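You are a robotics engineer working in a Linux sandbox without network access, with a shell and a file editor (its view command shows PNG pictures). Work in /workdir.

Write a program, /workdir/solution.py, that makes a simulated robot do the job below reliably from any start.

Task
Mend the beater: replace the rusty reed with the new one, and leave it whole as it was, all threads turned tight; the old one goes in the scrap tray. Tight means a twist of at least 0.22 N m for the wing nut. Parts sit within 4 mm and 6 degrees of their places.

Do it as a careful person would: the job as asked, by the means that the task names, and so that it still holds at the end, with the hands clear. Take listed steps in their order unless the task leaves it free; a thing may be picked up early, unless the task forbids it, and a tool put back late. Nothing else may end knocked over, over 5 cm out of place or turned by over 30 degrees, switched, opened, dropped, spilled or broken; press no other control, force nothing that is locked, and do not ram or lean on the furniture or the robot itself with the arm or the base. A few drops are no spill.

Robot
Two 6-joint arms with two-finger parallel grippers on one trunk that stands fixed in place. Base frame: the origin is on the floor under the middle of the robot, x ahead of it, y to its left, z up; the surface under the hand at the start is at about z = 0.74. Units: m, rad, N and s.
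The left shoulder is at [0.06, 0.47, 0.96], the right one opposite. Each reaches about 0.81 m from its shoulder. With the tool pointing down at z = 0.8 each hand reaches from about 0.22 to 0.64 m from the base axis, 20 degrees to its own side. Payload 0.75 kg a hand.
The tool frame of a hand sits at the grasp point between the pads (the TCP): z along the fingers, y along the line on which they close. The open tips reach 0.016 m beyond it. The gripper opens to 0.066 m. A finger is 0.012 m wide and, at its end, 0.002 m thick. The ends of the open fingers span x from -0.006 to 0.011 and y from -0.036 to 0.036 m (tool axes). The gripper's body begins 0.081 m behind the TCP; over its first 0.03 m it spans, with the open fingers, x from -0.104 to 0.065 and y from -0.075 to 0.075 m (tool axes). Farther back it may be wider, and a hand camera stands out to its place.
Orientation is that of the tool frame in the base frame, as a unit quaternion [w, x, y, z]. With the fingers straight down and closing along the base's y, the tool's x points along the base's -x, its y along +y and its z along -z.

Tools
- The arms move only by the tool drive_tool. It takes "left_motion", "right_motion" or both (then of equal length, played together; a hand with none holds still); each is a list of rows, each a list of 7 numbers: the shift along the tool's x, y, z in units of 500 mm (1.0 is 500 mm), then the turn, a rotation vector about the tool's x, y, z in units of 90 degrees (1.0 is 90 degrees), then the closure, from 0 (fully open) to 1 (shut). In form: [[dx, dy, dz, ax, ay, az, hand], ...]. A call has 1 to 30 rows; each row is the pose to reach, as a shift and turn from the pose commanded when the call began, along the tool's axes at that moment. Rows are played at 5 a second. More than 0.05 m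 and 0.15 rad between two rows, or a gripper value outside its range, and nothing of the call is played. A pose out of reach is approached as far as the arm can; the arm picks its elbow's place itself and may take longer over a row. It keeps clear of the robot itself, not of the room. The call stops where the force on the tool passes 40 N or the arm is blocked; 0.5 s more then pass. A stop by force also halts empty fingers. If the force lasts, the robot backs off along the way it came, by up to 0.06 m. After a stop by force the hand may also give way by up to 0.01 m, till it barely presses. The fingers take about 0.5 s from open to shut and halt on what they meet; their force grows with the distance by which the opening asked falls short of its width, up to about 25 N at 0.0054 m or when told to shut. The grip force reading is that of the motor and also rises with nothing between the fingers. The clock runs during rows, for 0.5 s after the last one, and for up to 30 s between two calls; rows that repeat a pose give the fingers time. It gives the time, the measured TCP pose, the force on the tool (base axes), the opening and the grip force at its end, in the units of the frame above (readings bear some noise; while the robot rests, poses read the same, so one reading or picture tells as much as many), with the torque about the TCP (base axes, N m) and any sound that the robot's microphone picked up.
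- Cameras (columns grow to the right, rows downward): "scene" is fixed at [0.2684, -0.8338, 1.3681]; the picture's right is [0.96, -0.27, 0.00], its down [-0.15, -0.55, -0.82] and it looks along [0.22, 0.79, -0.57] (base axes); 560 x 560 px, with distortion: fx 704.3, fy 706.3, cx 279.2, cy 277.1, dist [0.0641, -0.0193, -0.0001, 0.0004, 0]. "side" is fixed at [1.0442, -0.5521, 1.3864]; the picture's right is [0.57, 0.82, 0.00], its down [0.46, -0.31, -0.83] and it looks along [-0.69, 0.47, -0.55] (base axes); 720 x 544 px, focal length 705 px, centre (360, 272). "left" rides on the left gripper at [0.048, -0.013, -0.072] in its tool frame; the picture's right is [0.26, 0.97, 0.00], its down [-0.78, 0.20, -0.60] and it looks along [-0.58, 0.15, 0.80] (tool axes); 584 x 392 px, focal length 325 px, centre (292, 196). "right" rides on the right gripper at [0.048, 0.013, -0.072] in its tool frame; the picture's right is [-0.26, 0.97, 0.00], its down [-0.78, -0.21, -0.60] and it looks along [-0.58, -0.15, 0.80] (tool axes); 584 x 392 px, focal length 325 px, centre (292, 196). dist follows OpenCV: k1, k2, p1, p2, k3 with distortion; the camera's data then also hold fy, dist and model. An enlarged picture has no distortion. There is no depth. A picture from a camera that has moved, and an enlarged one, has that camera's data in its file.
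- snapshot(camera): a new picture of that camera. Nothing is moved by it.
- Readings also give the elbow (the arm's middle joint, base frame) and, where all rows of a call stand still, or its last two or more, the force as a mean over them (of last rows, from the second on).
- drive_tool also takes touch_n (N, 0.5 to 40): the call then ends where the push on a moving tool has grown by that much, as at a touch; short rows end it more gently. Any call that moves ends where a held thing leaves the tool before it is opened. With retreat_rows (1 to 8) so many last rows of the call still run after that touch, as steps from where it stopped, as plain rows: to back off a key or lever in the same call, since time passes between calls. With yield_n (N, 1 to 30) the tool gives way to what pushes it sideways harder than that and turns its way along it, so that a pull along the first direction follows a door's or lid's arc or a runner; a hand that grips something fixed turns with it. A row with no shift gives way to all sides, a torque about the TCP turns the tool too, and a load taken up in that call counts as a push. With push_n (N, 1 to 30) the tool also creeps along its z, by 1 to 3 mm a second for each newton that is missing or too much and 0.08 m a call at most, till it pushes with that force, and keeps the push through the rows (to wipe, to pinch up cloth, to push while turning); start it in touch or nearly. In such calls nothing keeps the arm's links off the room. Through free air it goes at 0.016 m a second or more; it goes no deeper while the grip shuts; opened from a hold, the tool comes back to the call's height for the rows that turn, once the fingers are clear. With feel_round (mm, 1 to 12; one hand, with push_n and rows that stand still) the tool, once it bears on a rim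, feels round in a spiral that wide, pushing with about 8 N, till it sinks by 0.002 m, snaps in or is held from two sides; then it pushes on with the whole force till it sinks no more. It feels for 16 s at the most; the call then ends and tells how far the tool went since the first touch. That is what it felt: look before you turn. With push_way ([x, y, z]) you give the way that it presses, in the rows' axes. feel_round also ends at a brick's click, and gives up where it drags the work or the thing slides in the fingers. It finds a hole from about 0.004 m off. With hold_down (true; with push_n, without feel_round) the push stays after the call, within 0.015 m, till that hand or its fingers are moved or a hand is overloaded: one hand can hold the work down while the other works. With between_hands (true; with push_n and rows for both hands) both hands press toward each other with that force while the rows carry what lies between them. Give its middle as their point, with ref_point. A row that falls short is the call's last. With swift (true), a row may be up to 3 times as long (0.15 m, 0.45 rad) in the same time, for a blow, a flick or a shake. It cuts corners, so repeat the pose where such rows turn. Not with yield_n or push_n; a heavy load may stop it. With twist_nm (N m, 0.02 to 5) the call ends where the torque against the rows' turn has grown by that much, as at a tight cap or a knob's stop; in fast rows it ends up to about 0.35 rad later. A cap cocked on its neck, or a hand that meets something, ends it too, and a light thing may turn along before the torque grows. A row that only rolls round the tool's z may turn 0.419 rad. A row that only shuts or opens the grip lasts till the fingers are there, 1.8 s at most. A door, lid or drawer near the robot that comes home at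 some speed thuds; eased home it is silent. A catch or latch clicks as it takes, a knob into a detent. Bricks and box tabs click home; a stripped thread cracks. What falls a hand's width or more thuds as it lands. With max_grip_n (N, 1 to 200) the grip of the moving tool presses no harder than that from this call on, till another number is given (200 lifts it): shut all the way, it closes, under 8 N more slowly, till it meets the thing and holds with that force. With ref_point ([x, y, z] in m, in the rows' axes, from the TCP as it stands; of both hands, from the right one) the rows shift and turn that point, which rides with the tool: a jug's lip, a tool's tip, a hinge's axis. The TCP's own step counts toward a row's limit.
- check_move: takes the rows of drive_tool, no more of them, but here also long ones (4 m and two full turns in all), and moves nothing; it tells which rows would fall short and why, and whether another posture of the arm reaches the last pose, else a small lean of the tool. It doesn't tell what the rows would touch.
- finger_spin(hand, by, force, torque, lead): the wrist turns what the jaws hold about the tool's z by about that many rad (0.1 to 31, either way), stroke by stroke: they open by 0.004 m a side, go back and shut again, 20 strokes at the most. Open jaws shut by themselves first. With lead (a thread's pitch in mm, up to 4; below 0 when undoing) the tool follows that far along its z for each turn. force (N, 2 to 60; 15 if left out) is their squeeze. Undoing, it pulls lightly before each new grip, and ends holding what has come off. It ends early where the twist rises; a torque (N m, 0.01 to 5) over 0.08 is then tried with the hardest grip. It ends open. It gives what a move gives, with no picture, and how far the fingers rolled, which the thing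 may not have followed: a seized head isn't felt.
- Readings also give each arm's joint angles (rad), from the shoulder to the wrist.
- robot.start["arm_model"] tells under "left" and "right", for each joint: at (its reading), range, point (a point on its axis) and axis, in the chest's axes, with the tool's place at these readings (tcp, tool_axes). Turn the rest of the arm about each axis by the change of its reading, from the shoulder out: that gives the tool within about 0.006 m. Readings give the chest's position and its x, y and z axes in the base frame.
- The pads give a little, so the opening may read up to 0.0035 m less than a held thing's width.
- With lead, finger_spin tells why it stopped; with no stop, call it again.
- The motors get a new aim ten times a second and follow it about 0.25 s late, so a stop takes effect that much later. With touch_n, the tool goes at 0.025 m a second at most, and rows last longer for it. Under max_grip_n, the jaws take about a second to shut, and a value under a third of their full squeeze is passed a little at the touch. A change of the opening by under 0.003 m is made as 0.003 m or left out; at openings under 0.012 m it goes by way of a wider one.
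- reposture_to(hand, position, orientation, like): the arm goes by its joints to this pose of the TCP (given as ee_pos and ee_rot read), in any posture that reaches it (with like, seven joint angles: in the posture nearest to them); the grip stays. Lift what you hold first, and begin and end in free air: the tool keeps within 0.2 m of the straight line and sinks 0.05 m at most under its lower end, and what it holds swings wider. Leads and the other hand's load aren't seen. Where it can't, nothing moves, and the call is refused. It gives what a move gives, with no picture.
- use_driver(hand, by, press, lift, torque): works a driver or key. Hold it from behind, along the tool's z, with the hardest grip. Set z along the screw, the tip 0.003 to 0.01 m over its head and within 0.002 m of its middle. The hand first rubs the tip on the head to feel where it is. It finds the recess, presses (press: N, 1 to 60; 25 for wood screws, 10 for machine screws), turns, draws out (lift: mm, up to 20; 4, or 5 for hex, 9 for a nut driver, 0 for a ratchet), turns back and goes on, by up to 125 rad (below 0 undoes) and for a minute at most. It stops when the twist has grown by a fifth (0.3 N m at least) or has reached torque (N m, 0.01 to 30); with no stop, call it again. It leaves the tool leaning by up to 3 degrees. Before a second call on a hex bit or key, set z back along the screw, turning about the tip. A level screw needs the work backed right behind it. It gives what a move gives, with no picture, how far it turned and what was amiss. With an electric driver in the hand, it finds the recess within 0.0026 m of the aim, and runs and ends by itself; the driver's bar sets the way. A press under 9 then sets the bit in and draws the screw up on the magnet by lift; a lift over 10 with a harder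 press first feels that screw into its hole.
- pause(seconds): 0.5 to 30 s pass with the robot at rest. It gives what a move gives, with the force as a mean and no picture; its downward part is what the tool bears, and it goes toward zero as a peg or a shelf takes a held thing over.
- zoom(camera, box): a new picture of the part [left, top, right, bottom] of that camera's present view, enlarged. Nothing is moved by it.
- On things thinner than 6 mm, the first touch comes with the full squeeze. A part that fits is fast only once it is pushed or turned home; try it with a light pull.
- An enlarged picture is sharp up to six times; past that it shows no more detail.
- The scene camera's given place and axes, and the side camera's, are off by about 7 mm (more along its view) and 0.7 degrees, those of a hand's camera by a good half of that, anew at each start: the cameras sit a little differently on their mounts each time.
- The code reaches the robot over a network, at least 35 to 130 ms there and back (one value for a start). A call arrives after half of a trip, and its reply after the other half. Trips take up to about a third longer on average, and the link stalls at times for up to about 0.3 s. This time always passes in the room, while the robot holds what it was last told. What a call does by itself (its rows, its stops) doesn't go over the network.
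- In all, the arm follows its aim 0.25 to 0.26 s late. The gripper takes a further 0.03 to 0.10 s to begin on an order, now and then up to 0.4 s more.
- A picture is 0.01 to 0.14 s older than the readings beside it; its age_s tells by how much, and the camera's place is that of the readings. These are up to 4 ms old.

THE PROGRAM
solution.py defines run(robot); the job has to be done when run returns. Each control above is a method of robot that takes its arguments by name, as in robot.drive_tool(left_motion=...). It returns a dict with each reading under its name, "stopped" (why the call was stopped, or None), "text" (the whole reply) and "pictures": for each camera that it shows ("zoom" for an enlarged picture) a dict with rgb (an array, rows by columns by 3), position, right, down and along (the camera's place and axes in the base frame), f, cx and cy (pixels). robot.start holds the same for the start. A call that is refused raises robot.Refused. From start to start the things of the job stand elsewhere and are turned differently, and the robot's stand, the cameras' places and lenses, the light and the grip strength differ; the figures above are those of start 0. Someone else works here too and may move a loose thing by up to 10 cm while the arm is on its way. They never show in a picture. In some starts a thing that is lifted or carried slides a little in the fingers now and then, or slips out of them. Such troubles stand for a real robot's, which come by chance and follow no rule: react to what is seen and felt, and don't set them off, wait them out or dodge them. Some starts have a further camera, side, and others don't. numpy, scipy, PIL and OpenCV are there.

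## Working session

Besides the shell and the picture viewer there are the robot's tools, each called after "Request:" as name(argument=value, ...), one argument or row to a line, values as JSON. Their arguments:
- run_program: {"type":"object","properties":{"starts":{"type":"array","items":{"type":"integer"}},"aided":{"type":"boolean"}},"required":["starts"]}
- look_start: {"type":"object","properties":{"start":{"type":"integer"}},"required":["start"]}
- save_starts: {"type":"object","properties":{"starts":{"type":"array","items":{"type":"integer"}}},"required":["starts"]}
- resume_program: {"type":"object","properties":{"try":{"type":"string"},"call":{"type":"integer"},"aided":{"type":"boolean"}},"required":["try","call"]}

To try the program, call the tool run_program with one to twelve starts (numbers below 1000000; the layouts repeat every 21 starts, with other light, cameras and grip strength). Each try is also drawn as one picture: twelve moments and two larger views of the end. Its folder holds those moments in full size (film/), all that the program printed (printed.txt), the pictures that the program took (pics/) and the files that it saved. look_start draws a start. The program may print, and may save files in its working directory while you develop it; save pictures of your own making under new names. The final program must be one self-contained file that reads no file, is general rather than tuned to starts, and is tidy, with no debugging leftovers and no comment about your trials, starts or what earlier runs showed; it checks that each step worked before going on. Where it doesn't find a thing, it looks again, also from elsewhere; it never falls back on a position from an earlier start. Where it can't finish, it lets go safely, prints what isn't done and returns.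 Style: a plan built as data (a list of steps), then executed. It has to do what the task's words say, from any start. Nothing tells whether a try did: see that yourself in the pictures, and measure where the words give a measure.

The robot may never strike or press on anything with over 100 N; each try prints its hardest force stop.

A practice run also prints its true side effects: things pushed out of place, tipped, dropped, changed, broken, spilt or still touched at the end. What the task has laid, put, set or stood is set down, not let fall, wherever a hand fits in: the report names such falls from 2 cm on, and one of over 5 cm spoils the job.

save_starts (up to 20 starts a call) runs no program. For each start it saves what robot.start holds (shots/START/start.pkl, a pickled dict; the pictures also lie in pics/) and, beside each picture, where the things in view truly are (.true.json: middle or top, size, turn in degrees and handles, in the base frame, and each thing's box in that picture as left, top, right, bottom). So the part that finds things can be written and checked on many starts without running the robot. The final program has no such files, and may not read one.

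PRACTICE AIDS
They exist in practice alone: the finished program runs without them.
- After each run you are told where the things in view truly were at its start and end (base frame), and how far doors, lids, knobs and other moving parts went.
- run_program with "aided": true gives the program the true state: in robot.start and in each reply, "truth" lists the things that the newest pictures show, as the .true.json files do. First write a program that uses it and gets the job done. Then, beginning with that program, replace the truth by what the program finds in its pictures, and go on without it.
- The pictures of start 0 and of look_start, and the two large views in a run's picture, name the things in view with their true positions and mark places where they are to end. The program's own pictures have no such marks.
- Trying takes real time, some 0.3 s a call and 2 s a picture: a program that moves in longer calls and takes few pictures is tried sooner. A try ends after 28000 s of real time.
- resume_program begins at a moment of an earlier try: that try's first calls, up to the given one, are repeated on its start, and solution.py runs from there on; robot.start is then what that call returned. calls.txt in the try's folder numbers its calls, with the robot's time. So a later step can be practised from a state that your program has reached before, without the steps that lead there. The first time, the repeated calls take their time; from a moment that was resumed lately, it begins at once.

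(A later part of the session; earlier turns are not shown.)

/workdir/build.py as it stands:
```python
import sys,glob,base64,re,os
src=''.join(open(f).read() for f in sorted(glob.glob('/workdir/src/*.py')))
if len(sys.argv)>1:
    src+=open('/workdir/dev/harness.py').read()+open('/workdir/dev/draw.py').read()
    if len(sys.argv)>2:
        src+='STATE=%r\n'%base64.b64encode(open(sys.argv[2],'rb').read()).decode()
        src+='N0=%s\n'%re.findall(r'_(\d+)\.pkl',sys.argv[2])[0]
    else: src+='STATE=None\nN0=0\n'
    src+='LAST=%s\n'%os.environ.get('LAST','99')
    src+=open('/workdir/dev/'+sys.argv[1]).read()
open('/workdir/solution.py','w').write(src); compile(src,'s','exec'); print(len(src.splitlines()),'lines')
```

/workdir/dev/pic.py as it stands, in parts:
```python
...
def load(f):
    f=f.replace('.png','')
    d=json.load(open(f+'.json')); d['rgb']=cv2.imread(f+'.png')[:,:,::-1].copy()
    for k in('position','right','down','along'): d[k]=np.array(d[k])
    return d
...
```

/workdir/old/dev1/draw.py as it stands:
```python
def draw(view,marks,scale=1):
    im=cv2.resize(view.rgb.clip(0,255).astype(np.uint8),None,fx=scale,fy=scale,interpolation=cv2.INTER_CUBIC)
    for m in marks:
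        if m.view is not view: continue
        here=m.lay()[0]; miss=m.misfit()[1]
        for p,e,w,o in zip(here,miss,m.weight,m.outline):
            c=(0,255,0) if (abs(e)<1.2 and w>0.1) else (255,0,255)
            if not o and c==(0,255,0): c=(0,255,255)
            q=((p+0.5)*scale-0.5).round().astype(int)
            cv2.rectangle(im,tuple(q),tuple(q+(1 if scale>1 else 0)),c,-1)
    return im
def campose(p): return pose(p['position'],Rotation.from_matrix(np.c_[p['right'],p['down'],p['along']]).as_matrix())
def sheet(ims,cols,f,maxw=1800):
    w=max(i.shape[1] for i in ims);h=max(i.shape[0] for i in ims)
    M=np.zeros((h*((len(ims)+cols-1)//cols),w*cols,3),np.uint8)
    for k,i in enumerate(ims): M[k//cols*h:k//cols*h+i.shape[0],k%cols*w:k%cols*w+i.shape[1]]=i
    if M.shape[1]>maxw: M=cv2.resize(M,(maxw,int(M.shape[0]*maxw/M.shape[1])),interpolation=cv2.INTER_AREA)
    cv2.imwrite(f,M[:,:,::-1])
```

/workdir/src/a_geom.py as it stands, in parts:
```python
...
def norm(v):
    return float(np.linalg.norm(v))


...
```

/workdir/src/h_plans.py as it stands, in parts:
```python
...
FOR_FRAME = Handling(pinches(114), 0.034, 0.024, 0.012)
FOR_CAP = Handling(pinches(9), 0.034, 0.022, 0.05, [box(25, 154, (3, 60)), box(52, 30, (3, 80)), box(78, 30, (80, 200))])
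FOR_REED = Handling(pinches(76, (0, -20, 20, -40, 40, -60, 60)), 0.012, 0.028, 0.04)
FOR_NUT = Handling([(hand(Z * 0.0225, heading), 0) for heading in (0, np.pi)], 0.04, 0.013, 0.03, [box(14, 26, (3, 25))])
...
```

```bash
cd /workdir && cat src/i_job.py src/z_run.py
```

```text
# ---------------------------------------------------------------- the job

INF = np.inf
PITCH, THREAD_TURNS, TIGHT = 0.001, 6, 0.36
MOVED, NUDGED, SLID = doubts(22, yaw=7), doubts(5, yaw=2), doubts(3, 3, 4, 4)


class Job(Planner):
    """The steps. Each can be begun again after trouble, and goes on from what is then known."""

    def __init__(self, robot):
        super().__init__(robot)
        self.home, self.astray = None, set()

    # ---- looking

    def survey(self):
        """Find the beater, and learn from views of it how each arm and camera truly stand."""
        middle = flat(0.46, 0, TABLE_HEIGHT, 0)
        for arm in self.arms:
            arm.synchronise()
        if not self.search(self.lenses[self.scene], self.frame, middle, 0.4):
            self.find(self.frame, middle, 0.4)
        self.keep_out = [(NEIGHBOURS, pose(self.frame.pose[:3, 3]))]
        for arm in sorted(self.arms, key=lambda arm: -abs(arm.pose[1, 3])):
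            self.rest(arm)
        for arm in self.arms:
            shown = 0
            for heading, slope, distance in ((-80, 35, 0.36), (-20, 40, 0.36), (-150, 25, 0.32), (90, 12, 0.32)):
                points = corners([self.frame, self.cap])[np.r_[:32, -8:0]]
                if self.go_to_look(arm, points, heading * DEG * arm.sign, slope * DEG, distance):
                    view = self.view(arm.camera)
                    self.see(view, arm.fingers)
                    if self.see_again(view, self.frame, MOVED, need=0.82):
                        self.mat.add(view)
                        shown += 1
            self.rest(arm)
            if shown < 2:
                raise Trouble(f"the {arm.name} hand's camera does not show the beater")
        view = self.view(self.scene)
        if self.see(view, self.group(self.frame)):
            self.mat.add(view)

    def locate(self, thing, aside):
        """Find a thing that stands beside the beater, and have a hand's camera confirm it."""
        if not thing.found:
            self.find(thing, self.frame.pose @ flat(0, aside, 0, 90 * DEG), 0.3)
        arm = self.left if thing.pose[1, 3] > 0 else self.right
        points, shown = corners(self.group(thing)), 0
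        for heading in (-90 * arm.sign, 0):
            if self.go_to_look(arm, points, heading * DEG, 30 * DEG, 0.32):
                view = self.view(arm.camera)
                shown += self.see_again(view, thing, MOVED)
                self.mat.add(view)
        self.rest(arm)
        if not shown:
            self.mark_found(thing, False)
            raise Trouble(f"the {thing.name} is not where it seemed to be")

    def confirm(self, camera, thing, points=None):
        """Look at a thing that stands; it is trouble if it, or what bears it, has gone or been moved."""
        base = self.base_of(thing)
        was, view = base.pose, self.view(camera, points)
        if not self.see_again(view, base, MOVED):
            self.astray.add(base)
            raise Trouble(f"the {base.name} is not where it was")
        if thing not in self.group(base):
            self.see(view, [thing])
        if norm(gap(was, base.pose) * (1, 1, 1, 0.1, 0.1, 0.1)) > 0.012:
            raise Trouble(f"the {base.name} has been moved")
        return view

    def see_load(self, arm, view):
        return self.see_again(view, arm.load, SLID, FINGER_TIP)

    # ---- taking and leaving

    def reach_for(self, arm, thing, grasp):
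        """Bring the open hand round a thing, looking on the way."""
        self.rest(self.other(arm))
        self.travel(arm, arm.hoisted(thing.pose @ grasp, 0.08))
        arm.opening = self.handling(thing).opening
        self.confirm(arm.camera, thing)
        self.check(arm, arm.line(raised(thing.pose @ grasp, 0.024), speed=0.07))
        self.confirm(arm.camera, thing)
        self.check(arm, arm.line(thing.pose @ grasp, speed=0.03))
        self.confirm(arm.camera, thing)
        arm.settle(thing.pose @ grasp, [FINGER_TIP], 1.0, 1.5, 1.3, 6)

    def shut_on(self, arm, thing):
        """Grip a thing and take it over."""
        width = self.handling(thing).width
        arm.grip(max(width - 0.009, 0), 4)
        if not -0.004 < arm.width - width < 0.002:
            raise Trouble(f"the {arm.name} hand did not get hold of the {thing.name}")
        thing.hang_on(arm)
        thing.loosen(np.r_[0.3 * MM, 1 * MM, 0.3 * MM, 0.7 * DEG, 0.7 * DEG, 0.7 * DEG], FINGER_TIP)
        arm.load = thing

    def lift_out(self, arm, thing, grasp):
        """Take a thing out of its seat or off the mat, and see how it lies in the hand."""
        base = self.base_of(thing)
        self.reach_for(arm, thing, grasp)
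        way = self.ways_out(thing, thing.pose)
        self.shut_on(arm, thing)
        self.raise_load(arm, way, base)

    def raise_load(self, arm, way, base):
        self.check(arm, arm.line(*[place @ inv(way[0]) @ arm.pose for place in way[1:]], speed=0.03))
        view = self.view(arm.camera)
        if base is not arm.load:
            base.loosen(doubts(1, yaw=0.4))
            self.see(view, self.group(base))
        arm.load.loosen(doubts(0.7, 0.7, 1.5, 1.5), FINGER_TIP)
        self.see_load(arm, view)

    def let_go(self, arm, parent):
        """Open the hand; the thing then stands level on the table or in the frame."""
        thing, arm.load = arm.load, None
        arm.grip(self.handling(thing).opening, 3)
        thing.hang_on(parent)
        thing.loosen(doubts(1.5, 10, 5, 1.5))
        height = self.seat(thing)[2, 3] if parent is self.frame else 0
        thing.pin(flat(*thing.value[:2, 3], height, yaw_of(thing.value)), doubts(INF, 0, 0, INF))

    def withdraw(self, arm):
        self.check(arm, arm.line(raised(arm.pose, 0.025), arm.hoisted(arm.pose, 0.06), speed=0.06))

    def lay(self, arm, place):
        """Set the load down on the mat."""
        thing = arm.load
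        self.travel(arm, raised(place, 0.03) @ inv(thing.value))
        self.see_load(arm, self.view(arm.camera))
        self.check(arm, arm.line(raised(place, 0.006) @ inv(thing.value), speed=0.04))
        self.check(arm, arm.line(raised(place, -0.0015) @ inv(thing.value), speed=0.015, free=False))
        self.let_go(arm, self.table)
        self.withdraw(arm)
        self.confirm(arm.camera, thing)

    # ---- the beater as a whole

    def slide(self, place):
        """Take the beater by its cap and slide it over the mat to a place; it is too heavy to be lifted."""
        choice = self.slide_choice(place)
        if choice is None:
            raise Trouble("there is no free way for the beater")
        _, arm, grasp, via = choice
        self.reach_for(arm, self.frame, grasp)
        self.home = self.frame.pose if self.home is None else self.home
        self.shut_on(arm, self.frame)
        grasp = inv(self.frame.value)
        for stop in (via, place):
            for _ in range(4):
                if not arm.line(raised(stop @ grasp, 0.003), speed=0.03, free=False):
                    break
        arm.line(raised(arm.pose, gap(arm.pose, place @ grasp)[2]), free=False)
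        self.let_go(arm, self.table)
        self.frame.loosen(doubts(3, yaw=1.5))
        self.withdraw(arm)
        self.confirm(arm.camera, self.frame)
        if norm(gap(self.frame.pose, place) * (1, 1, 0, 0, 0, 0.15)) > 0.02:
            raise Trouble("the beater did not get to its place")

    def fetch_beater(self):
        self.mat.add_under(self.frame)
        place = self.work_place()
        if place is not None:
            self.slide(place)

    def return_beater(self):
        if self.home is not None:
            self.slide(self.home)

    # ---- the nuts

    def grasp_for_turning(self, nut, way):
        """The arm for a nut on its stud, and the grasp from which its wrist can roll this way."""
        choice = self.choose(nut, self.ways_out(nut, nut.pose))
        if choice is None:
            raise Trouble(f"no arm reaches the {nut.name}")
        arm = choice[1]
        return arm, min((grasp for grasp, _ in FOR_NUT.grasps), key=lambda g: abs(way * arm.solve(nut.pose @ g)[5] + 0.5))

    def stroke(self, arm, nut, way, pace=0.4, **options):
        """Grip the nut and turn it by up to half a turn; gives why the robot stopped, if it did."""
        start, aims = arm.joints[5], arm.rolled(way * min(np.pi, 2.0 - way * arm.joints[5]), pace)
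        stopped = arm.drive([arm.aim] * 3 + aims, FOR_NUT.width - 0.009, **options)
        angle = arm.joints[5] - start
        nut.value = raised(nut.value, -angle / (2 * np.pi) * PITCH) @ turned(-Z * angle)
        return stopped

    def wind_back(self, arm, way):
        """Open the hand and roll it back to the nut's other wings."""
        self.check(arm, arm.drive([arm.aim] * 2 + arm.rolled(-way * np.pi), FOR_NUT.opening))

    def recentre(self, arm, nut):
        """Look at the nut between the open fingers and set the hand on it again."""
        self.frame.loosen(doubts(1, yaw=0.3))
        nut.loosen(doubts(0, 0.1, 0, 4))
        self.confirm(arm.camera, nut)
        grasp = min((grasp for grasp, _ in FOR_NUT.grasps), key=lambda g: norm(gap(arm.pose, nut.pose @ g)))
        arm.settle(nut.pose @ grasp, [FINGER_TIP], 1.2, 1.5, 2, 4)

    def unscrew(self, side):
        nut = self.nuts[side]
        if nut.parent is self.frame:
            arm, grasp = self.grasp_for_turning(nut, -1)
            self.reach_for(arm, nut, grasp)
            free_height = NUT_SEAT + (THREAD_TURNS + 0.4) * PITCH
            for count in itertools.count(1):
                self.check(arm, self.stroke(arm, nut, -1))
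                if nut.value[2, 3] > free_height:
                    break
                self.wind_back(arm, -1)
                if count % 3 == 1:
                    self.recentre(arm, nut)
            way = self.ways_out(nut, nut.pose)
            self.shut_on(arm, nut)
            self.raise_load(arm, way, self.frame)
        if nut.parent in self.arms:
            cap_choice = self.spot(self.cap, list(self.nuts.values()))
            choice = self.spot(nut, reserved=[(FOR_CAP.space, cap_choice[3])] if cap_choice else [])
            if choice is None:
                raise Trouble(f"there is no free place for the {nut.name}")
            self.lay(choice[1], choice[3])

    # ---- the cap and the reeds

    def remove_cap(self):
        choice = self.spot(self.cap)
        if choice is None:
            raise Trouble("there is no free place for the cap")
        _, arm, grasp, place = choice
        if self.cap.parent is self.frame:
            self.lift_out(arm, self.cap, grasp)
        self.lay(arm, place)

    def scrap_reed(self):
        reed = self.old_reed
        for _ in range(2):
            choice = self.scrap_place()
            if choice is None:
                raise Trouble("no arm can take the rusty reed to the tray")
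            _, arm, grasp, place, path = choice
            if reed.parent is not arm:
                self.lift_out(arm, reed, grasp)
        self.travel(arm, raised(place, 0.04) @ inv(reed.value))
        was = self.tray.pose
        self.see_load(arm, self.confirm(arm.camera, self.tray))
        onto = self.tray.pose @ inv(was)
        self.check(arm, arm.line(raised(onto @ place, 0.008) @ inv(reed.value), speed=0.04))
        self.check(arm, arm.line(onto @ place @ inv(reed.value), speed=0.015, free=False))
        path = [onto @ stop @ inv(reed.value) for stop in path]
        arm.drive([arm.aim] * 6, np.linspace(0.018, FULL_OPENING, 6))
        arm.load = None
        reed.hang_on(self.tray)
        reed.found = False
        self.check(arm, arm.line(*path, speed=0.03, free=False))
        self.withdraw(arm)
        self.view(arm.camera)

    # ---- fitting

    def post_watcher(self, arm, points, last):
        """The cameras that watch the load go to its last pose: its own hand's, and the other's from the side."""
        other, room = self.other(arm), arm.body(arm.solve(last @ inv(arm.load.value)))
        posted = self.go_to_look(other, points, yaw_of(self.frame.pose) - 40 * DEG * other.sign, 60 * DEG, 0.24, room)
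        return [arm.camera] + [other.camera] * posted

    def watch(self, arm, cameras, points):
        """See how the load lies to the frame; either may have been nudged."""
        self.frame.loosen(doubts(0.5, yaw=0.2))
        arm.load.loosen(doubts(0.2, 0.3, 0.4, 0.3), FINGER_TIP)
        frame_shown = load_shown = False
        for camera in cameras:
            view = self.view(camera, None if camera is arm.camera else points)
            frame_shown |= self.see_again(view, self.frame, NUDGED)
            load_shown |= self.see_load(arm, view)
        if not frame_shown:
            self.astray.add(self.frame)
        if not (frame_shown and load_shown):
            raise Trouble(f"the {(arm.load if frame_shown else self.frame).name} does not show")

    def misfit(self, thing, goal, keys):
        """By how much a thing's key points miss their places at a goal on the frame."""
        return at(inv(self.frame.pose) @ thing.pose, keys) - at(goal, keys)

    def align(self, arm, goal, keys, cameras, points, across):
        """Look and correct until the load's key points are within so many mm of a goal on the frame."""
        thing = arm.load
        for attempt in range(5):
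            self.watch(arm, cameras, points)
            miss = self.misfit(thing, goal, keys) / MM
            if np.hypot(*miss.T[:2]).max() < across * (1.1 + 0.15 * attempt) and np.abs(miss[:, 2]).max() < 2.5:
                return
            arm.settle(self.frame.pose @ goal @ inv(thing.value), at(thing.value, keys), across, 2.0, 1.5)

    def insert(self, arm, seat, keys, entries, across):
        """Lower the load into its seat on the frame, aligning it just above each entry on the way."""
        thing = arm.load
        points = at(self.frame.pose @ seat, keys + Z * entries[-1])
        points = np.concatenate([points + Z * 0.025, points - Z * 0.025])
        cameras = self.post_watcher(arm, points, self.frame.pose @ seat)

        def lower(height, **options):
            return arm.line(self.frame.pose @ raised(seat, height) @ inv(thing.value), **options)

        for entry, end in zip(entries, [height + 0.004 for height in entries[1:]] + [-0.001]):
            for attempt in range(5):
                self.check(arm, lower(entry + 0.004, speed=0.03))
                self.align(arm, raised(seat, entry + 0.0035), keys, cameras, points, across)
                lower(max(end, entry - 0.009), speed=0.012, free=False)
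                self.watch(arm, cameras, points)
                if self.misfit(thing, seat, keys)[:, 2].max() < entry - 0.003:
                    break
            else:
                raise Trouble(f"the {thing.name} does not go in")
            lower(end, speed=0.02, free=False)
        return cameras, points

    def fit(self, arm, seat, keys, entries, across):
        """Put the load into its seat, let go, and see that it sits there."""
        thing, way = arm.load, self.ways_out(arm.load, self.frame.pose @ seat)
        self.travel(arm, way[-1] @ inv(thing.value))
        self.watch(arm, [arm.camera], None)
        way = self.ways_out(thing, self.frame.pose @ seat)
        self.check(arm, arm.line(*[place @ inv(thing.value) for place in way[:0:-1]], speed=0.04))
        cameras, points = self.insert(arm, seat, keys, entries, across)
        self.let_go(arm, self.frame)
        self.withdraw(arm)
        thing.loosen(doubts(0.5, 3, 1.5, 0.3))
        for camera in cameras:
            self.confirm(camera, thing, None if camera is arm.camera else points)
        print("   sits", self.misfit(thing, seat, keys) / MM)
        if np.abs(self.misfit(thing, seat, keys)).max() > 0.003:
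            raise Trouble(f"the {thing.name} does not sit in its place")

    def take_for_frame(self, part):
        """Pick a part up so that it can be put on the frame; gives the arm and the seat."""
        for _ in range(2):
            choice = self.seat_for(part)
            if choice is None:
                raise Trouble(f"no arm can take the {part.name} to the frame")
            _, arm, grasp, seat = choice
            if part.parent is not arm:
                self.lift_out(arm, part, grasp)
        return arm, seat

    def fit_reed(self):
        self.fit(*self.take_for_frame(self.new_reed), np.array([0.114 * Y, -0.114 * Y]), [0.081, 0.0125], 0.9)

    def fit_cap(self):
        self.fit(*self.take_for_frame(self.cap), np.array([STUD_SPAN * Y, -STUD_SPAN * Y]), [0.036, 0.009], 0.7)


PLAN = [("find the beater", Job.survey),
        ("find the new reed", lambda job: job.locate(job.block, -0.22)),
        ("find the scrap tray", lambda job: job.locate(job.tray, 0.27)),
        ("bring the beater within reach", Job.fetch_beater),
        ("take off the right nut", lambda job: job.unscrew("right")),
        ("take off the left nut", lambda job: job.unscrew("left")),
        ("take off the cap", Job.remove_cap),
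        ("lay the rusty reed in the tray", Job.scrap_reed),
        ("set the new reed in the frame", Job.fit_reed),
        ("put the cap back", Job.fit_cap)]
```

```bash
cd /workdir && cat dev/harness.py dev/go.py dev/draw.py dev/lg.py; cat /tmp/t5.py; cat dev/mock.py
```

```text
# ---- development only
import pickle, io, time, base64, zlib, traceback, os
np.set_printoptions(precision=2, suppress=True, linewidth=200)
class _P(pickle.Pickler):
    def persistent_id(s, o):
        if isinstance(o, type) and globals().get(o.__name__) is o and o.__name__ in ('Part','Belief','Thing','Arm','Link','Bench','Job','View','Marks','Sighting','Mat','Trouble','Handling','Mover','Planner','Solids'): return o.__name__
        if isinstance(o, Rec): return '@robot'
        if isinstance(o, list):
            for n in ('FRAME','CAP','NUT','BLOCK','TRAY','PALM','FURNITURE','NEIGHBOURS'):
                if o is globals()[n]: return n
        if isinstance(o, np.ndarray) and o.ndim == 3 and o.size > 100000: return '@image'
def dumps(o):
    f = io.BytesIO(); _P(f).dump(o); return zlib.compress(f.getvalue())
def loads(b, robot=None):
    class U(pickle.Unpickler):
        def persistent_load(s, i): return robot if i == '@robot' else None if i == '@image' else globals()[i]
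    return U(io.BytesIO(zlib.decompress(b))).load()
class Rec:
    def __init__(s, robot, n=0): s.robot, s.start, s.Refused, s.log, s.n, s.truth = robot, robot.start, robot.Refused, [], n, robot.start.get('truth', [])
    def __getattr__(s, name):
        def f(**k):
            t0 = time.time(); r = getattr(s.robot, name)(**k); s.n += 1; r['real'] = time.time() - t0
            s.truth = r.get('truth', s.truth)
            s.log.append((s.n, name, k, {a: b for a, b in r.items() if a != 'pictures'}))
            if s.n % 20 == 0: s.save()
            if r.get('stopped'): print('   STOP', s.n, name, r['stopped'][:110])
            return r
        return f
    def save(s): pickle.dump(s.log, open('log.pkl', 'wb'))
    def true(s, name): return [(np.array(t['centre']) * 1e3, t['yaw'], t['tilt']) for t in s.truth if t['name'] == name]
def mm(p): return np.r_[p[:3, 3] * 1e3, np.degrees(turn_of(p))]
def err(a, b): return gap(a, b) * [1e3, 1e3, 1e3, 57.3, 57.3, 57.3]
_see, _view, _k = Bench.see, Bench.view, [0]
def _dev_view(s, camera, points=None):
    v = _view(s, camera, points); v.n = s.link.robot.n
    cv2.imwrite(f'v{v.n:04d}.png', v.rgb[:, :, ::-1].astype(np.uint8)); pickle.dump((camera.name, v.focal, v.centre), open(f'v{v.n:04d}.pkl', 'wb')); return v
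_sight = sight
_last = [None]
def sight(view, things):
    _last[0] = _sight(view, things); return _last[0]
def _dev_see(s, view, things, *a, **k):
    _k[0] += 1; tag = f'see{getattr(view, "n", 0):04d}_{_k[0]:03d}'; t0 = time.process_time()
    open(tag + '.pkl', 'wb').write(dumps((s, view.camera, things)))
    rel = inv(view.camera.pose) @ things[0].pose; before = things[0].pose; sp = things[0].spread_from(view.camera)
    _last[0] = None; ok = _see(s, view, things, *a, **k); g = _last[0]
    if g is None: open('sees.txt', 'a').write(f'{tag} {view.camera.name[:5]} {things[0].name} too few\n'); return ok
    st = s.belief.state(); s.belief.restore(g.state)
    d = err(view.camera.pose @ rel, things[0].pose)
    cv2.imwrite(tag + '.jpg', draw(view, g.marks)[:, :, ::-1], [1, 92]); s.belief.restore(st)
    open('sees.txt', 'a').write(f'{tag} {view.camera.name[:5]} {"+".join(t.name for t in things)} ok={ok} n={g.count} share={g.share:.2f} surprise={g.surprise:.1f} moved={d} prior={sp * [1e3, 1e3, 1e3, 57.3, 57.3, 57.3]} {time.process_time() - t0:.1f}s\n')
    return ok
Bench.see, Bench.view = _dev_see, _dev_view
def restored(R):
    b = loads(base64.b64decode(STATE), R); b.link.reply = R.start
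    for a in b.arms: a.read(R.start)
    return b
def show(b,arm,tag,target=None,names=('wing nut','loom beater')):
    r=b.link.reply; R=b.link.robot
    print(tag,R.n,'t',r['clock'],'' if target is None else err(target,arm.pose),'w',arm.width,'F',r[arm.name+'_force'],'Tz',r[arm.name+'_torque'][2],*[f'{p.astype(int).tolist()}{y:.0f}/{t}' for n in names for p,y,t in R.true(n)])
def brief():
    import sys
    t, e, tb = sys.exc_info(); return ' > '.join(f'{f.name}:{f.lineno}' for f in traceback.extract_tb(tb)[1:]) + f' {t.__name__}: {e}'
def tr(R,*names):
    return ' '.join(f'{n.split()[-1]}{p.round().astype(int).tolist()}{y:.0f}/{t}' for n in names for p,y,t in R.true(n))
def run(robot):
    R=Rec(robot,N0); first=0
    if STATE: job=restored(R); first=job.step
    else: job=Job(R)
    try:
        for i,(words,step) in enumerate(PLAN):
            if i<first or i>=LAST: continue
            job.step=i; open(f'state{i}_{R.n}.pkl','wb').write(dumps(job))
            print(f'[{i}] {words} call {R.n} t {job.link.reply["clock"]:.0f}',flush=True)
            step(job)
        job.step=i+1; open(f'state{i+1}_{R.n}.pkl','wb').write(dumps(job)); print('end',R.n,job.link.reply['clock'])
    except Exception: print(brief()); open('stateX.pkl','wb').write(dumps(job))
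    finally: R.save()
def draw(view,marks,scale=1,im=None):
    if im is None: im=cv2.resize(view.rgb.clip(0,255).astype(np.uint8),None,fx=scale,fy=scale,interpolation=cv2.INTER_CUBIC)
    for m in marks:
        here=m.lay()[0]; miss=m.misfit()[0]
        for p,e,w,o,pm in zip(here,miss,m.worth,m.outline,m.per_mm):
            c=(0,255,0) if (abs(e)<max(1.2,.5*pm) and w>0.15) else (255,0,255)
            if not o: c=(0,255,255) if c==(0,255,0) else (120,0,255)
            q=((p+0.5)*scale-0.5).round().astype(int)
            cv2.rectangle(im,tuple(int(a) for a in q),tuple(int(a) for a in q+(1 if scale>1 else 0)),c,-1)
    return im
def campose(p): return pose(p['position'],Rotation.from_matrix(np.c_[p['right'],p['down'],p['along']]).as_matrix())
def sheet(ims,cols,f,maxw=1800):
    w=max(i.shape[1] for i in ims);h=max(i.shape[0] for i in ims)
    M=np.zeros((h*((len(ims)+cols-1)//cols),w*cols,3),np.uint8)
    for k,i in enumerate(ims): M[k//cols*h:k//cols*h+i.shape[0],k%cols*w:k%cols*w+i.shape[1]]=i
    if M.shape[1]>maxw: M=cv2.resize(M,(maxw,int(M.shape[0]*maxw/M.shape[1])),interpolation=cv2.INTER_AREA)
    cv2.imwrite(f,M[:,:,::-1])
import pickle,sys,numpy as np
np.set_printoptions(precision=1,suppress=True,linewidth=220)
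L=pickle.load(open(sys.argv[1]+'/log.pkl','rb')); a=int(sys.argv[2]); z=int(sys.argv[3]) if len(sys.argv)>3 else 9999; names=sys.argv[4:]
for n,name,k,r in L:
    if not a<=n<=z: continue
    if name in('snapshot','zoom'): print(n,name,k['camera']); continue
    s='left' if 'left_motion' in k or k.get('hand')=='left' else 'right'; rows=k.get(s+'_motion',[[0]*7])
    tr=[f"{np.array(t['centre'])*1e3}{t['yaw']:.0f}/{t['tilt']}" for t in r.get('truth',[]) if t['name'] in names]
    print(n,s[0],f"t{r['clock']:.0f}",len(rows),np.array(rows[-1])*[500,500,500,90,90,90,1],'p',np.array(r[s+'_ee_pos'])*1e3,'F',np.array(r[s+'_force']),'T',r[s+'_torque'],'w',r[s+'_width'],r[s+'_gripper_force'],*tr,'STOP' if r['stopped'] else '', r.get('sound','') or '')
# whole plan on an ideal kinematic robot, vision replaced
exec(open('/workdir/dev/mock.py').read())
class Fake(Job):
    def view(s,c,points=None): s.pics+=1; return s.lenses[c]
    def see(s,*a,**k): return True
    def see_again(s,*a,**k): return True
    def search(s,*a,**k): return True
def fake(i):
    b=setup(i,Fake); b.pics=0; b.rows=0; b.calls=0; b.mat.add=lambda v:None
    def call(tool,**k): return {'stopped':None}
    b.link.call=call
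    for a in b.arms:
        def drive(aims,openings=None,a=a,**o):
            op=np.broadcast_to(a.opening if openings is None else openings,len(aims)); b.rows+=len(aims); b.calls+=1
            a.aim=aims[-1]; a.opening=float(op[-1]); a.joints=a.aim+DROOP-DRAG*a.way; a.cached=None
            a.width=max(a.opening,0.011) if a.opening<.01 else a.opening+.008 if abs(a.opening-.025)<1e-4 or abs(a.opening-.031)<1e-4 else a.opening
            for s,t in zip((-1,1),a.fingers): t.value=pose(Y*s*a.width/2)
        a.drive=drive
    return b
for i in [int(a) for a in sys.argv[1:]] or range(21):
    b=fake(i); out=[]; t0=time.time()
    try:
        for w,step in PLAN: step(b); out.append(round(b.rows*.2+b.calls*.6))
    except Trouble as e: out+=[w,str(e)]
    print(i,out,'pics',b.pics,'nuts',[(n.pose[:2,3]*1e3).round().tolist() for n in b.nuts.values()],f'{time.time()-t0:.0f}s',flush=True)
# kinematic stand-in for the robot, for checking the planning offline
exec(open('/workdir/dev/env.py').read())
T=pickle.load(open('/workdir/dev/layouts.pkl','rb'))
class R: pass
def setup(i,cls):
    r=R(); r.start=pickle.load(open(f'/workdir/shots/{i}/start.pkl','rb')); b=cls(r)
    tr=lambda n:[t for t in T[i] if t['name']==n][0]
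    for th,n,o in((b.frame,'loom beater',90),(b.block,'new reed',90),(b.tray,'scrap tray',0)):
        t=tr(n); th.place(flat(*t['centre'][:2],0,np.radians(t['yaw']+o)),doubts(1,0,0,1)); b.mark_found(th,True)
    x,y=b.frame.pose[:2,3]; c=b.mat.cells
    b.mat.bare[:]=(c[...,0]>max(x-.256+.015,.18))&(c[...,1]>y-.3+.015)&(c[...,0]<x+.11)&(c[...,1]<y+.41)
    b.keep_out=[(NEIGHBOURS,pose(b.frame.pose[:3,3]))]
    return b
def desc(c):
    if c is None: return 'NONE'
    g=c[2]; return f'{c[0]:.2f} {c[1].name[0]} lean{np.degrees(np.arcsin(-g[2,0]*-1)):.0f} off{at(g,FINGER_TIP)[1]*1e3:.0f}'
```

```bash
cd /workdir && ls runs/010_start19 | grep -v '^see\|^v0' ; cat runs/010_start19/printed.txt; python - <<'E'
import pickle
L=pickle.load(open('runs/010_start19/log.pkl','rb'))
print(L[-1][3]['text'][:1500]); print(L[-1][3].keys()); print(L[-1][3]['truth'][0]); print({t['name'] for l in L for t in l[3].get('truth',[])})
E
```

```text
calls.txt
film
film.png
log.pkl
pics
printed.txt
solution.py
state0_0.pkl
state1_24.pkl
state2_30.pkl
state3_36.pkl
state4_50.pkl
state5_106.pkl
state6_168.pkl
stateX.pkl
[0] find the beater call 0 t 0
[1] find the new reed call 24 t 61
[2] find the scrap tray call 30 t 74
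[3] bring the beater within reach call 36 t 115
[4] take off the right nut call 50 t 140
[5] take off the left nut call 106 t 261
[6] take off the cap call 168 t 395
   STOP 184 drive_tool stopped in row 5 (left hand): the held thing left the tool; the commanded pose is now the measured one
remove_cap:1506 > lay:1402 > travel:1029 > check:1033 Trouble: the left arm was stopped: stopped in row 5 (left hand): the held thing left the tool; the commanded pose is now the measured one
clock: 420.8
left_ee_pos: [0.285, 0.0063, 0.9237]
left_ee_rot: [0.068, 0.718, 0.692, -0.032]
left_force: [1.5, -2.8, 1.0]
left_torque: [0.18, 0.08, -0.03]
left_width: 0.0248
left_gripper_force: 0.1
left_joint angles: [1.112, 0.497, 0.0, 1.325, 0.021, 1.173, -0.503]
left_elbow: [0.1471, 0.2951, 1.195]
right_ee_pos: [0.2844, -0.3771, 1.1054]
right_ee_rot: [0.056, -0.426, 0.901, 0.052]
right_force: [0.0, 1.5, 0.5]
right_torque: [0.02, -0.01, 0.01]
right_width: 0.0528
right_gripper_force: 0.1
right_joint angles: [0.295, -0.44, 0.0, 1.855, 0.119, 1.63, -0.578]
right_elbow: [-0.0102, -0.4909, 1.2569]
left joints allow a turn about the tool's z of: [2.443, -3.491]
chest position: [0.0001, 0.0001, 0.9601]
chest axes: [[1.0, 0.0, 0.0], [0.0, 1.0, 0.0], [0.0, 0.0, 1.0]]
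heard: thud, thud
stopped in row 5 (left hand): the held thing left the tool; the commanded pose is now the measured one
dict_keys(['stopped', 'text', 'clock', 'left_ee_pos', 'left_ee_rot', 'left_force', 'left_torque', 'left_width', 'left_gripper_force', 'left_joint angles', 'left_elbow', 'right_ee_pos', 'right_ee_rot', 'right_force', 'right_torque', 'right_width', 'right_gripper_force', 'right_joint angles', 'right_elbow', "left joints allow a turn about the tool's z of", 'chest position', 'chest axes', 'heard', 'stopped in row 5 (left hand)', 'truth', 'real'])
{'name': 'new reed', 'centre': [0.408, -0.256, 0.795], 'size': [0.228, 0.012, 0.09], 'yaw': 4.0, 'tilt': 0, 'foot_top_z': [0.75, 0.84]}
{'mould base', 'pin block', 'reed block', 'beater leaflet', 'wing nut', 'scrap', 'wick bar', 'new reed', 'rusty reed', 'loom beater', 'scrap tray', 'reed cap', 'wick pin', 'star knob'}
```

```bash
cd /workdir && cat > dev/carry.py <<'E'
import pickle,sys,numpy as np
from scipy.spatial.transform import Rotation as Ro
np.set_printoptions(precision=1,suppress=True,linewidth=220)
for d in sys.argv[1:]:
    L=pickle.load(open(d+'/log.pkl','rb')); print(d)
    for n,name,k,r in L:
        if name!='drive_tool': continue
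        s='left' if 'left_motion' in k else 'right'
        if r[s+'_gripper_force']<5 and not r['stopped']: continue
        rows=np.array(k[s+'_motion'])
        if abs(rows[-1,5])>1: continue
        p=np.array(r[s+'_ee_pos']); w,x,y,z=r[s+'_ee_rot']; R=Ro.from_quat([x,y,z,w]).as_matrix()
        c=[t for t in r.get('truth',[]) if t['name'] in('wing nut','new reed','rusty reed','reed cap')]
        if not c: continue
        t=min(c,key=lambda t:np.linalg.norm(np.array(t['centre'])-p))
        print(n,s[0],f"t{r['clock']:.1f} rows{len(rows)}",p*1e3,t['name'],R.T@(np.array(t['centre'])-p)*1e3,t['yaw'],t['tilt'],'w',r[s+'_width'],r[s+'_gripper_force'],'STOP' if r['stopped'] else '',r.get('heard',''))
E
python dev/carry.py runs/010_start6 runs/010_start1 runs/010_start19
```

```text
runs/010_start6
92 r t208.1 rows4 [405.8 -84.8 901.1] wing nut [0.3 1.1 9.1] -116.0 2 w 0.039 26.8  
93 r t210.1 rows7 [406.7 -85.9 928. ] wing nut [0.3 0.8 9. ] -115.0 2 w 0.039 26.9  
96 r t223.0 rows14 [ 275.5 -124.8  790. ] wing nut [-0.2 -0.7  9. ] -1.0 2 w 0.039 26.6  
98 r t225.2 rows5 [ 275.1 -127.4  763.5] wing nut [-0.5 -0.3  9.5] 0.0 1 w 0.039 26.3  
99 r t226.7 rows4 [ 275.2 -126.9  759.7] wing nut [-1.  -0.4  8.7] 0.0 1 w 0.039 26.1  
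113 l t254.3 rows7 [414.8 173.9 896.6] wing nut [ 1.3  0.7 11.6] -11.0 0 w 0.0387 32.6  
159 l t356.8 rows4 [410.1 173.8 905. ] wing nut [ 0.   0.7 12. ] 159.0 5 w 0.039 27.1  
160 l t358.8 rows7 [410.3 173.8 934.9] wing nut [ 0.1  0.9 12.9] 159.0 5 w 0.039 26.4  
162 l t363.9 rows11 [349.  234.1 791.4] wing nut [ 0.   0.2 12.4] 179.0 3 w 0.039 25.9  
164 l t365.9 rows4 [346.6 232.7 770.2] wing nut [-0.6 -0.3 13.2] 178.0 3 w 0.039 26.7  
165 l t367.5 rows5 [348.4 232.3 762.9] wing nut [-0.8  0.6 11.9] 179.0 2 w 0.039 27.1  
178 l t389.5 rows4 [409.1  42.3 875. ] reed cap [ 2.8 -0.6 11.8] -91.0 0 w 0.0335 28.4  
179 l t392.1 rows10 [408.   43.4 922.9] reed cap [ 2.5 -1.4 11.7] -91.0 0 w 0.0335 28.5  
181 l t396.9 rows12 [305.2  39.9 796.3] reed cap [ 2.4 -0.7 12.1] -91.0 1 w 0.0335 28.3  
183 l t399.1 rows5 [301.9  43.1 771.5] reed cap [ 3.2 -0.4 12.2] -91.0 0 w 0.0335 28.8  
184 l t400.5 rows4 [303.2  43.6 764.4] reed cap [ 2.6 -0.7 12.2] -91.0 0 w 0.0338 28.9  
195 l t417.8 rows4 [408.7  42.2 859.6] rusty reed [ 4.9 -1.4 44.3] -91.0 0 w 0.0114 26.4  
196 l t423.4 rows25 [365.6  44.  960.8] rusty reed [ 4.7 -2.2 43.5] -90.0 0 w 0.0114 27.1  
198 l t429.9 rows22 [434.3 334.7 870.5] rusty reed [ 7.6 -2.2 45.1] -12.0 19 w 0.0114 26.7  
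200 l t433.9 rows6 [431.5 338.  835.4] rusty reed [ 6.9 -1.5 45.4] -11.0 20 w 0.0114 26.9  
201 l t435.4 rows4 [434.5 336.6 830.4] rusty reed [ 8.1 -1.3 44.4] -11.0 20 w 0.0114 26.3  
217 r t462.8 rows4 [ 447.9 -180.4  839.5] new reed [-0.2 -3.2 49.7] -10.0 0 w 0.0114 24.9  
218 r t464.9 rows8 [ 445.8 -180.5  871. ] new reed [13.7 -2.1 78. ] -10.0 0 w 0.0039 0.0 STOP 
runs/010_start1
48 r t142.0 rows4 [ 509.1 -100.3  864.7] reed cap [ 5.  -0.4  1. ] -90.0 0 w 0.0337 28.3  
49 r t145.8 rows16 [436.8 -70.8 866.1] reed cap [5.6 0.  2.2] -95.0 1 w 0.0337 28.7  
50 r t150.1 rows18 [354.7 -31.5 867.1] reed cap [7.1 0.5 2.9] -100.0 1 w 0.0337 28.7  
51 r t151.1 rows2 [354.4 -31.6 867.1] reed cap [7.  0.2 2.9] -100.0 1 w 0.0337 28.3  
99 r t262.8 rows4 [ 332.5 -167.9  903.6] wing nut [-2.9  4.  11.5] -120.0 2 w 0.0387 33.3  
100 r t264.6 rows6 [ 333.2 -169.4  932.2] wing nut [-3.9  3.8 12. ] -120.0 2 w 0.0387 32.4  
102 r t270.7 rows14 [ 470.2 -208.6  790.6] wing nut [-2.2  2.7 11.6] -90.0 2 w 0.0387 32.3  
104 r t272.9 rows5 [ 472.1 -207.1  766. ] wing nut [-2.1  3.2 11.1] -90.0 2 w 0.0387 32.8  
105 r t274.3 rows4 [ 471.4 -206.7  761.7] wing nut [-1.5  3.7 10.8] -90.0 2 w 0.0387 32.4  
119 l t298.6 rows7 [387.   82.8 895.5] wing nut [ 2.9  1.1 10.4] -25.0 0 w 0.0387 32.7  
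152 l t382.8 rows4 [381.8  85.3 900.2] wing nut [3.6 1.2 9.1] -32.0 1 w 0.0389 27.0  
153 l t384.6 rows6 [380.9  85.4 925.3] wing nut [2.4 0.9 8.2] -33.0 1 w 0.0389 26.6  
155 l t390.7 rows16 [305.9 144.5 792. ] wing nut [ 2.8 -2.6  9. ] -90.0 1 w 0.0389 26.9  
157 l t392.9 rows5 [305.  145.4 763.8] wing nut [ 1.9 -2.5  8.8] -90.0 1 w 0.0389 27.3  
158 l t394.4 rows4 [304.4 145.6 759.9] wing nut [ 2.3 -2.7  8.9] -90.0 1 w 0.0389 26.5  
169 r t413.6 rows4 [351.5 -38.6 870.6] reed cap [ 6.2 -1.4  6.2] -101.0 0 w 0.0337 29.3  
170 r t416.2 rows10 [353.4 -40.1 916. ] reed cap [6.  0.5 6.6] -102.0 0 w 0.0337 28.7  
172 r t420.5 rows12 [451.7 -61.  789.1] reed cap [ 5.6 -3.1  6. ] -101.0 0 w 0.0337 29.0  
174 r t422.7 rows5 [449.2 -57.9 763.4] reed cap [ 6.7 -3.7  6.1] -101.0 0 w 0.0337 29.3  
175 r t424.1 rows4 [449.2 -57.2 758.8] reed cap [ 6.2 -3.7  5.5] -101.0 0 w 0.0337 29.2  
192 l t451.3 rows4 [355.  -40.1 856.9] rusty reed [ 7.5 -1.3 41.5] -101.0 0 w 0.0114 25.2  
193 l t457.0 rows25 [311.3 -33.  963.2] rusty reed [ 8.3 -2.  40.6] -101.0 1 w 0.0114 24.9  
195 l t463.8 rows22 [493.8 198.  868.7] rusty reed [14.4 -2.  43.7] -14.0 20 w 0.0114 25.3  
197 l t467.7 rows5 [496.4 194.7 840.9] rusty reed [14.5 -1.8 44.1] -14.0 20 w 0.0114 25.3  
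198 l t469.3 rows5 [495.4 196.1 831. ] rusty reed [14.4 -2.3 43. ] -15.0 20 w 0.0114 25.5  
212 r t492.3 rows4 [ 474.5 -306.8  840.3] new reed [ 6.8  2.2 45.1] -4.0 1 w 0.0114 27.5  
213 r t494.9 rows8 [ 475.4 -308.8  881.3] new reed [  6.6  48.5 115.9] -4.0 112 w 0.0033 0.0 STOP 
runs/010_start19
44 r t128.6 rows4 [462.1 -61.3 867.8] reed cap [-5.1  1.8  6.2] -90.0 0 w 0.0333 27.9  
45 r t131.3 rows11 [430.1 -45.7 867.6] reed cap [-6.5  2.1  6.2] -92.0 1 w 0.0333 27.8  
46 r t134.7 rows14 [372.6  -6.6 867.4] reed cap [-6.6  2.3  5.9] -90.0 0 w 0.0333 27.3  
47 r t135.7 rows2 [372.8  -6.6 867.4] reed cap [-6.6  2.5  5.9] -90.0 0 w 0.0333 27.8  
97 r t244.2 rows4 [ 368.  -137.6  904.5] wing nut [-2.4 -5.9 12.6] 62.0 3 w 0.0389 25.9  
98 r t246.1 rows7 [ 367.7 -138.3  933.1] wing nut [-2.  -5.8 12.2] 61.0 3 w 0.0389 26.2  
102 r t256.4 rows5 [ 460.9 -136.5  767.3] wing nut [ 1.9  6.3 13.6] -90.0 2 w 0.0389 26.6  
103 r t257.7 rows4 [ 461.6 -136.4  763.5] wing nut [ 2.6  6.2 12.8] -90.0 2 w 0.0389 26.8  
118 l t280.6 rows6 [378.6 133.  894.5] wing nut [9.1 3.3 8.7] -24.0 0 w 0.0389 32.6  
158 l t373.7 rows4 [373.4 135.2 900. ] wing nut [9.1 2.3 7.5] 154.0 4 w 0.0389 32.9  
159 l t375.4 rows6 [373.2 134.  930.3] wing nut [8.7 2.3 6.8] 154.0 4 w 0.0389 33.2  
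162 l t387.6 rows12 [255.6 193.8 790.3] wing nut [-5.8  9.4 11.6] -93.0 2 w 0.0389 33.0  
164 l t390.0 rows5 [253.  195.3 767.2] wing nut [-5.4  8.7 11.5] -91.0 1 w 0.0389 32.5  
165 l t391.3 rows4 [253.7 194.2 762.6] wing nut [-6.   9.6 10.8] -91.0 1 w 0.0389 32.2  
181 l t414.8 rows4 [372.9   6.3 869.2] reed cap [-5.6 -4.9  6.8] -90.0 0 w 0.0337 29.2  
182 l t417.4 rows10 [374.3   5.2 916.4] reed cap [-4.5 -6.4  6.8] -90.0 0 w 0.0337 29.3  
184 l t420.8 rows12 [285.    6.3 923.7] rusty reed [ 11.3  77.3 112.5] -90.0 0 w 0.0248 0.1 STOP thud, thud
```

```bash
cd /workdir && cat runs/011_start6/printed.txt | head -40; tail -25 runs/011_start6/solution.py; ls runs/011_start6
```

```text
0 463.6 [0.4471, -0.1807, 0.8395] 0.0114 [-0.3, -1.0, -0.5] [([0.469, -0.188, 0.795], 0)] None
1 464.6 [0.4465, -0.1817, 0.8395] 0.0114 [0.7, 0.3, -2.6] [([0.468, -0.189, 0.795], 0)] None
2 465.4 [0.4454, -0.1826, 0.8397] 0.0114 [4.1, 2.7, -4.8] [([0.467, -0.19, 0.795], 1)] None
3 466.2 [0.444, -0.1835, 0.8396] 0.0114 [1.4, 0.2, -6.1] [([0.465, -0.191, 0.795], 1)] None
4 467.1 [0.4432, -0.1837, 0.8408] 0.0114 [0.2, -0.2, -7.9] [([0.464, -0.191, 0.796], 1)] None
5 467.9 [0.4429, -0.1838, 0.8435] 0.0114 [-0.6, 0.1, -7.9] [([0.464, -0.192, 0.799], 1)] None
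6 468.7 [0.444, -0.1829, 0.8493] 0.0125 [-0.5, -1.3, -6.1] [([0.463, -0.191, 0.795], 2)] None
7 469.6 [0.4438, -0.1829, 0.8501] 0.0114 [-0.3, -0.9, -6.9] [([0.462, -0.191, 0.796], 2)] None
8 470.4 [0.4436, -0.1829, 0.8526] 0.0114 [0.0, -0.1, -7.5] [([0.462, -0.191, 0.798], 2)] None
9 471.2 [0.4435, -0.1832, 0.8564] 0.0114 [-0.4, -0.3, -7.6] [([0.462, -0.192, 0.802], 2)] None
10 472.1 [0.4439, -0.1825, 0.86] 0.0114 [0.2, -0.7, -7.9] [([0.462, -0.191, 0.806], 2)] None
11 472.9 [0.4438, -0.1821, 0.8641] 0.0114 [-0.1, -0.9, -8.1] [([0.462, -0.19, 0.81], 2)] None
12 473.7 [0.4439, -0.1818, 0.8675] 0.0114 [0.2, -1.0, -6.2] [([0.462, -0.19, 0.813], 2)] None
13 474.6 [0.4442, -0.1812, 0.8711] 0.0114 [-1.2, -0.2, -6.9] [([0.463, -0.189, 0.817], 2)] None
import numpy as np
def run(robot):
    for i in range(14):
        r=robot.drive_tool(right_motion=[[-0.0016*2,0.0004,-0.003*2,0,0,0,0.955]])
        t=[t for t in r['truth'] if t['name']=='new reed']
        print(i,r['clock'],r['right_ee_pos'],r['right_width'],r['right_force'],[(x['centre'],x['tilt']) for x in t],r['stopped'])
        if r['stopped']: break
calls.txt
film
film.png
printed.txt
solution.py
```

```bash
cd /workdir && sed -i 's/FOR_REED = Handling(pinches(76,/FOR_REED = Handling(pinches(52,/; s/FOR_CAP = Handling(pinches(9)/FOR_CAP = Handling(pinches(4)/' src/h_plans.py && sed -i 's/if not -0.004 < arm.width - width < 0.002:/if not -0.007 < arm.width - width < 0.002:/' src/i_job.py && python build.py go.py runs/010_start6/state8_205.pkl
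```

```text
1734 lines
```

Request:
resume_program(
  try="010_start6",
  call=205,
  aided=true,
)

```text
start 6: the program ran to its end; ended at 461 s after 10 calls; force stops 0; side effects: rd new is still touched; picture: runs/012_start6/film.png
truly, at the start (base frame, m): new reed middle [0.47, -0.188, 0.795], turned -10.0 degrees; reed cap middle [0.41, 0.045, 0.863], turned -90.0 degrees; wing nut middle [0.41, 0.174, 0.885], turned -90.0 degrees; wing nut middle [0.41, -0.084, 0.885], turned -90.0 degrees; rusty reed middle [0.41, 0.045, 0.815], turned -90.0 degrees; scrap top [0.425, 0.321, 0.744], turned -101.0 degrees; loom beater middle [0.41, 0.045, 0.813], turned -90.0 degrees; reed block middle [0.47, -0.188, 0.754], turned -100.0 degrees; scrap tray middle [0.425, 0.321, 0.752], turned -101.0 degrees; beater leaflet middle [0.72, -0.021, 0.873], turned -87.0 degrees; wick pin middle [0.491, 0.491, 0.811], turned -90.0 degrees
truly, at the end (base frame, m): new reed middle [0.464, -0.188, 0.82], turned -10.0 degrees; reed cap middle [0.303, 0.045, 0.752], turned -91.0 degrees; wing nut middle [0.349, 0.233, 0.75], turned 179.0 degrees; wing nut middle [0.275, -0.127, 0.75], turned 0.0 degrees; rusty reed middle [0.432, 0.333, 0.75], turned -11.0 degrees; scrap top [0.425, 0.321, 0.744], turned -101.0 degrees; reed block middle [0.469, -0.188, 0.754], turned -100.0 degrees; loom beater middle [0.409, 0.044, 0.813], turned -91.0 degrees; beater leaflet middle [0.72, -0.021, 0.873], turned -87.0 degrees; wick pin middle [0.491, 0.491, 0.811], turned -90.0 degrees; wick pin middle [0.491, 0.539, 0.811], turned -90.0 degrees; star knob middle [0.39, 0.48, 0.75], turned -90.0 degrees; scrap tray middle [0.425, 0.321, 0.752], turned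 -101.0 degrees; star knob middle [0.39, 0.55, 0.75], turned -90.0 degrees; wick bar middle [0.27, 0.585, 0.746], turned -90.0 degrees; pin block middle [0.49, 0.515, 0.762], turned -90.0 degrees
[8] set the new reed in the frame call 205 t 443
fit_reed:1620 > take_for_frame:1613 Trouble: no arm can take the new reed to the frame
```

```bash
cd /workdir && python dev/carry.py runs/012_start6; python dev/lg.py runs/012_start6 205 220 'new reed'; cat runs/012_start6/sees.txt
```

```text
runs/012_start6
213 r t458.6 rows4 [ 448.6 -180.6  816.2] new reed [-10.9  -2.7  28.7] -10.0 0 w 0.0065 28.7  
214 r t460.8 rows8 [ 446.9 -182.7  852.4] new reed [-2.5 -1.8 36.9] -10.0 6 w 0.0086 20.0  
206 l t446 12 [ 127.5  126.9 -235.9   22.7   -7.9   34.3    0. ] p [ 296.7  383.2 1100.4] F [ 3.4 -2.7  1.2] T [0.01, -0.24, 0.03] w 0.0655 0.1 [ 470. -188.  795.]-10/0  
207 r t450 16 [-220.9   29.4  248.4   15.3  -14.3   57.1    0.2] p [ 447.8 -181.6  889.1] F [-6.2 -6.1  1. ] T [-0.13, 0.17, -0.14] w 0.0528 0.1 [ 470. -188.  795.]-10/0  
208 snapshot right
209 r t453 5 [24.5 -2.2 46.5  0.  -0.1 -0.5  0.4] p [ 449.1 -179.9  844.2] F [1.6 1.2 3.3] T [-0.14, 0.14, -0.11] w 0.0398 0.1 [ 470. -188.  795.]-10/0  
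210 snapshot right
211 r t456 6 [11.9 -1.7 24.8  0.2  0.5 -0.2  0.4] p [ 448.7 -180.2  816.7] F [0.6 1.3 3. ] T [-0.14, 0.16, -0.12] w 0.0398 0.1 [ 470. -188.  795.]-10/0  
212 snapshot right
213 r t459 4 [0. 0. 0. 0. 0. 0. 1.] p [ 448.6 -180.6  816.2] F [-1.   0.6  5.1] T [-0.05, 0.11, -0.13] w 0.0065 28.7 [ 470. -187.  795.]-10/0  
214 r t461 8 [-26.7   3.4 -48.6  -1.2  -1.    0.7   1. ] p [ 446.9 -182.7  852.4] F [ 1.4 -0.7 -7. ] T [0.23, -0.02, 0.05] w 0.0086 20.0 [ 464. -188.  820.]-10/6  
215 snapshot right
see0208_001 right new reed+reed block ok=True n=183 share=0.88 surprise=0.3 moved=[ 0.01 -0.89  0.07  0.05  0.03  0.15] prior=[22.03 22.03  0.77  0.22  0.19  7.  ] 0.5s
see0210_002 right new reed+reed block ok=True n=224 share=0.89 surprise=1.3 moved=[ 0.57  0.01  0.39  0.04  0.   -0.05] prior=[0.92 0.73 0.6  0.16 0.16 0.15] 0.1s
see0212_003 right new reed+reed block ok=True n=257 share=0.83 surprise=0.8 moved=[ 0.02  0.06  0.27  0.03 -0.   -0.07] prior=[0.69 0.52 0.47 0.13 0.14 0.12] 0.1s
see0215_004 right reed block ok=True n=53 share=0.68 surprise=0.4 moved=[-0.47 -0.55 -0.13 -0.02  0.02  0.03] prior=[1.22 1.18 0.51 0.14 0.12 0.43] 0.3s
see0215_005 right new reed ok=True n=71 share=0.90 surprise=3.0 moved=[-3.76  3.12 -3.28 -1.03  4.82  0.77] prior=[5.   5.25 3.43 4.33 4.33 4.33] 0.3s
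```

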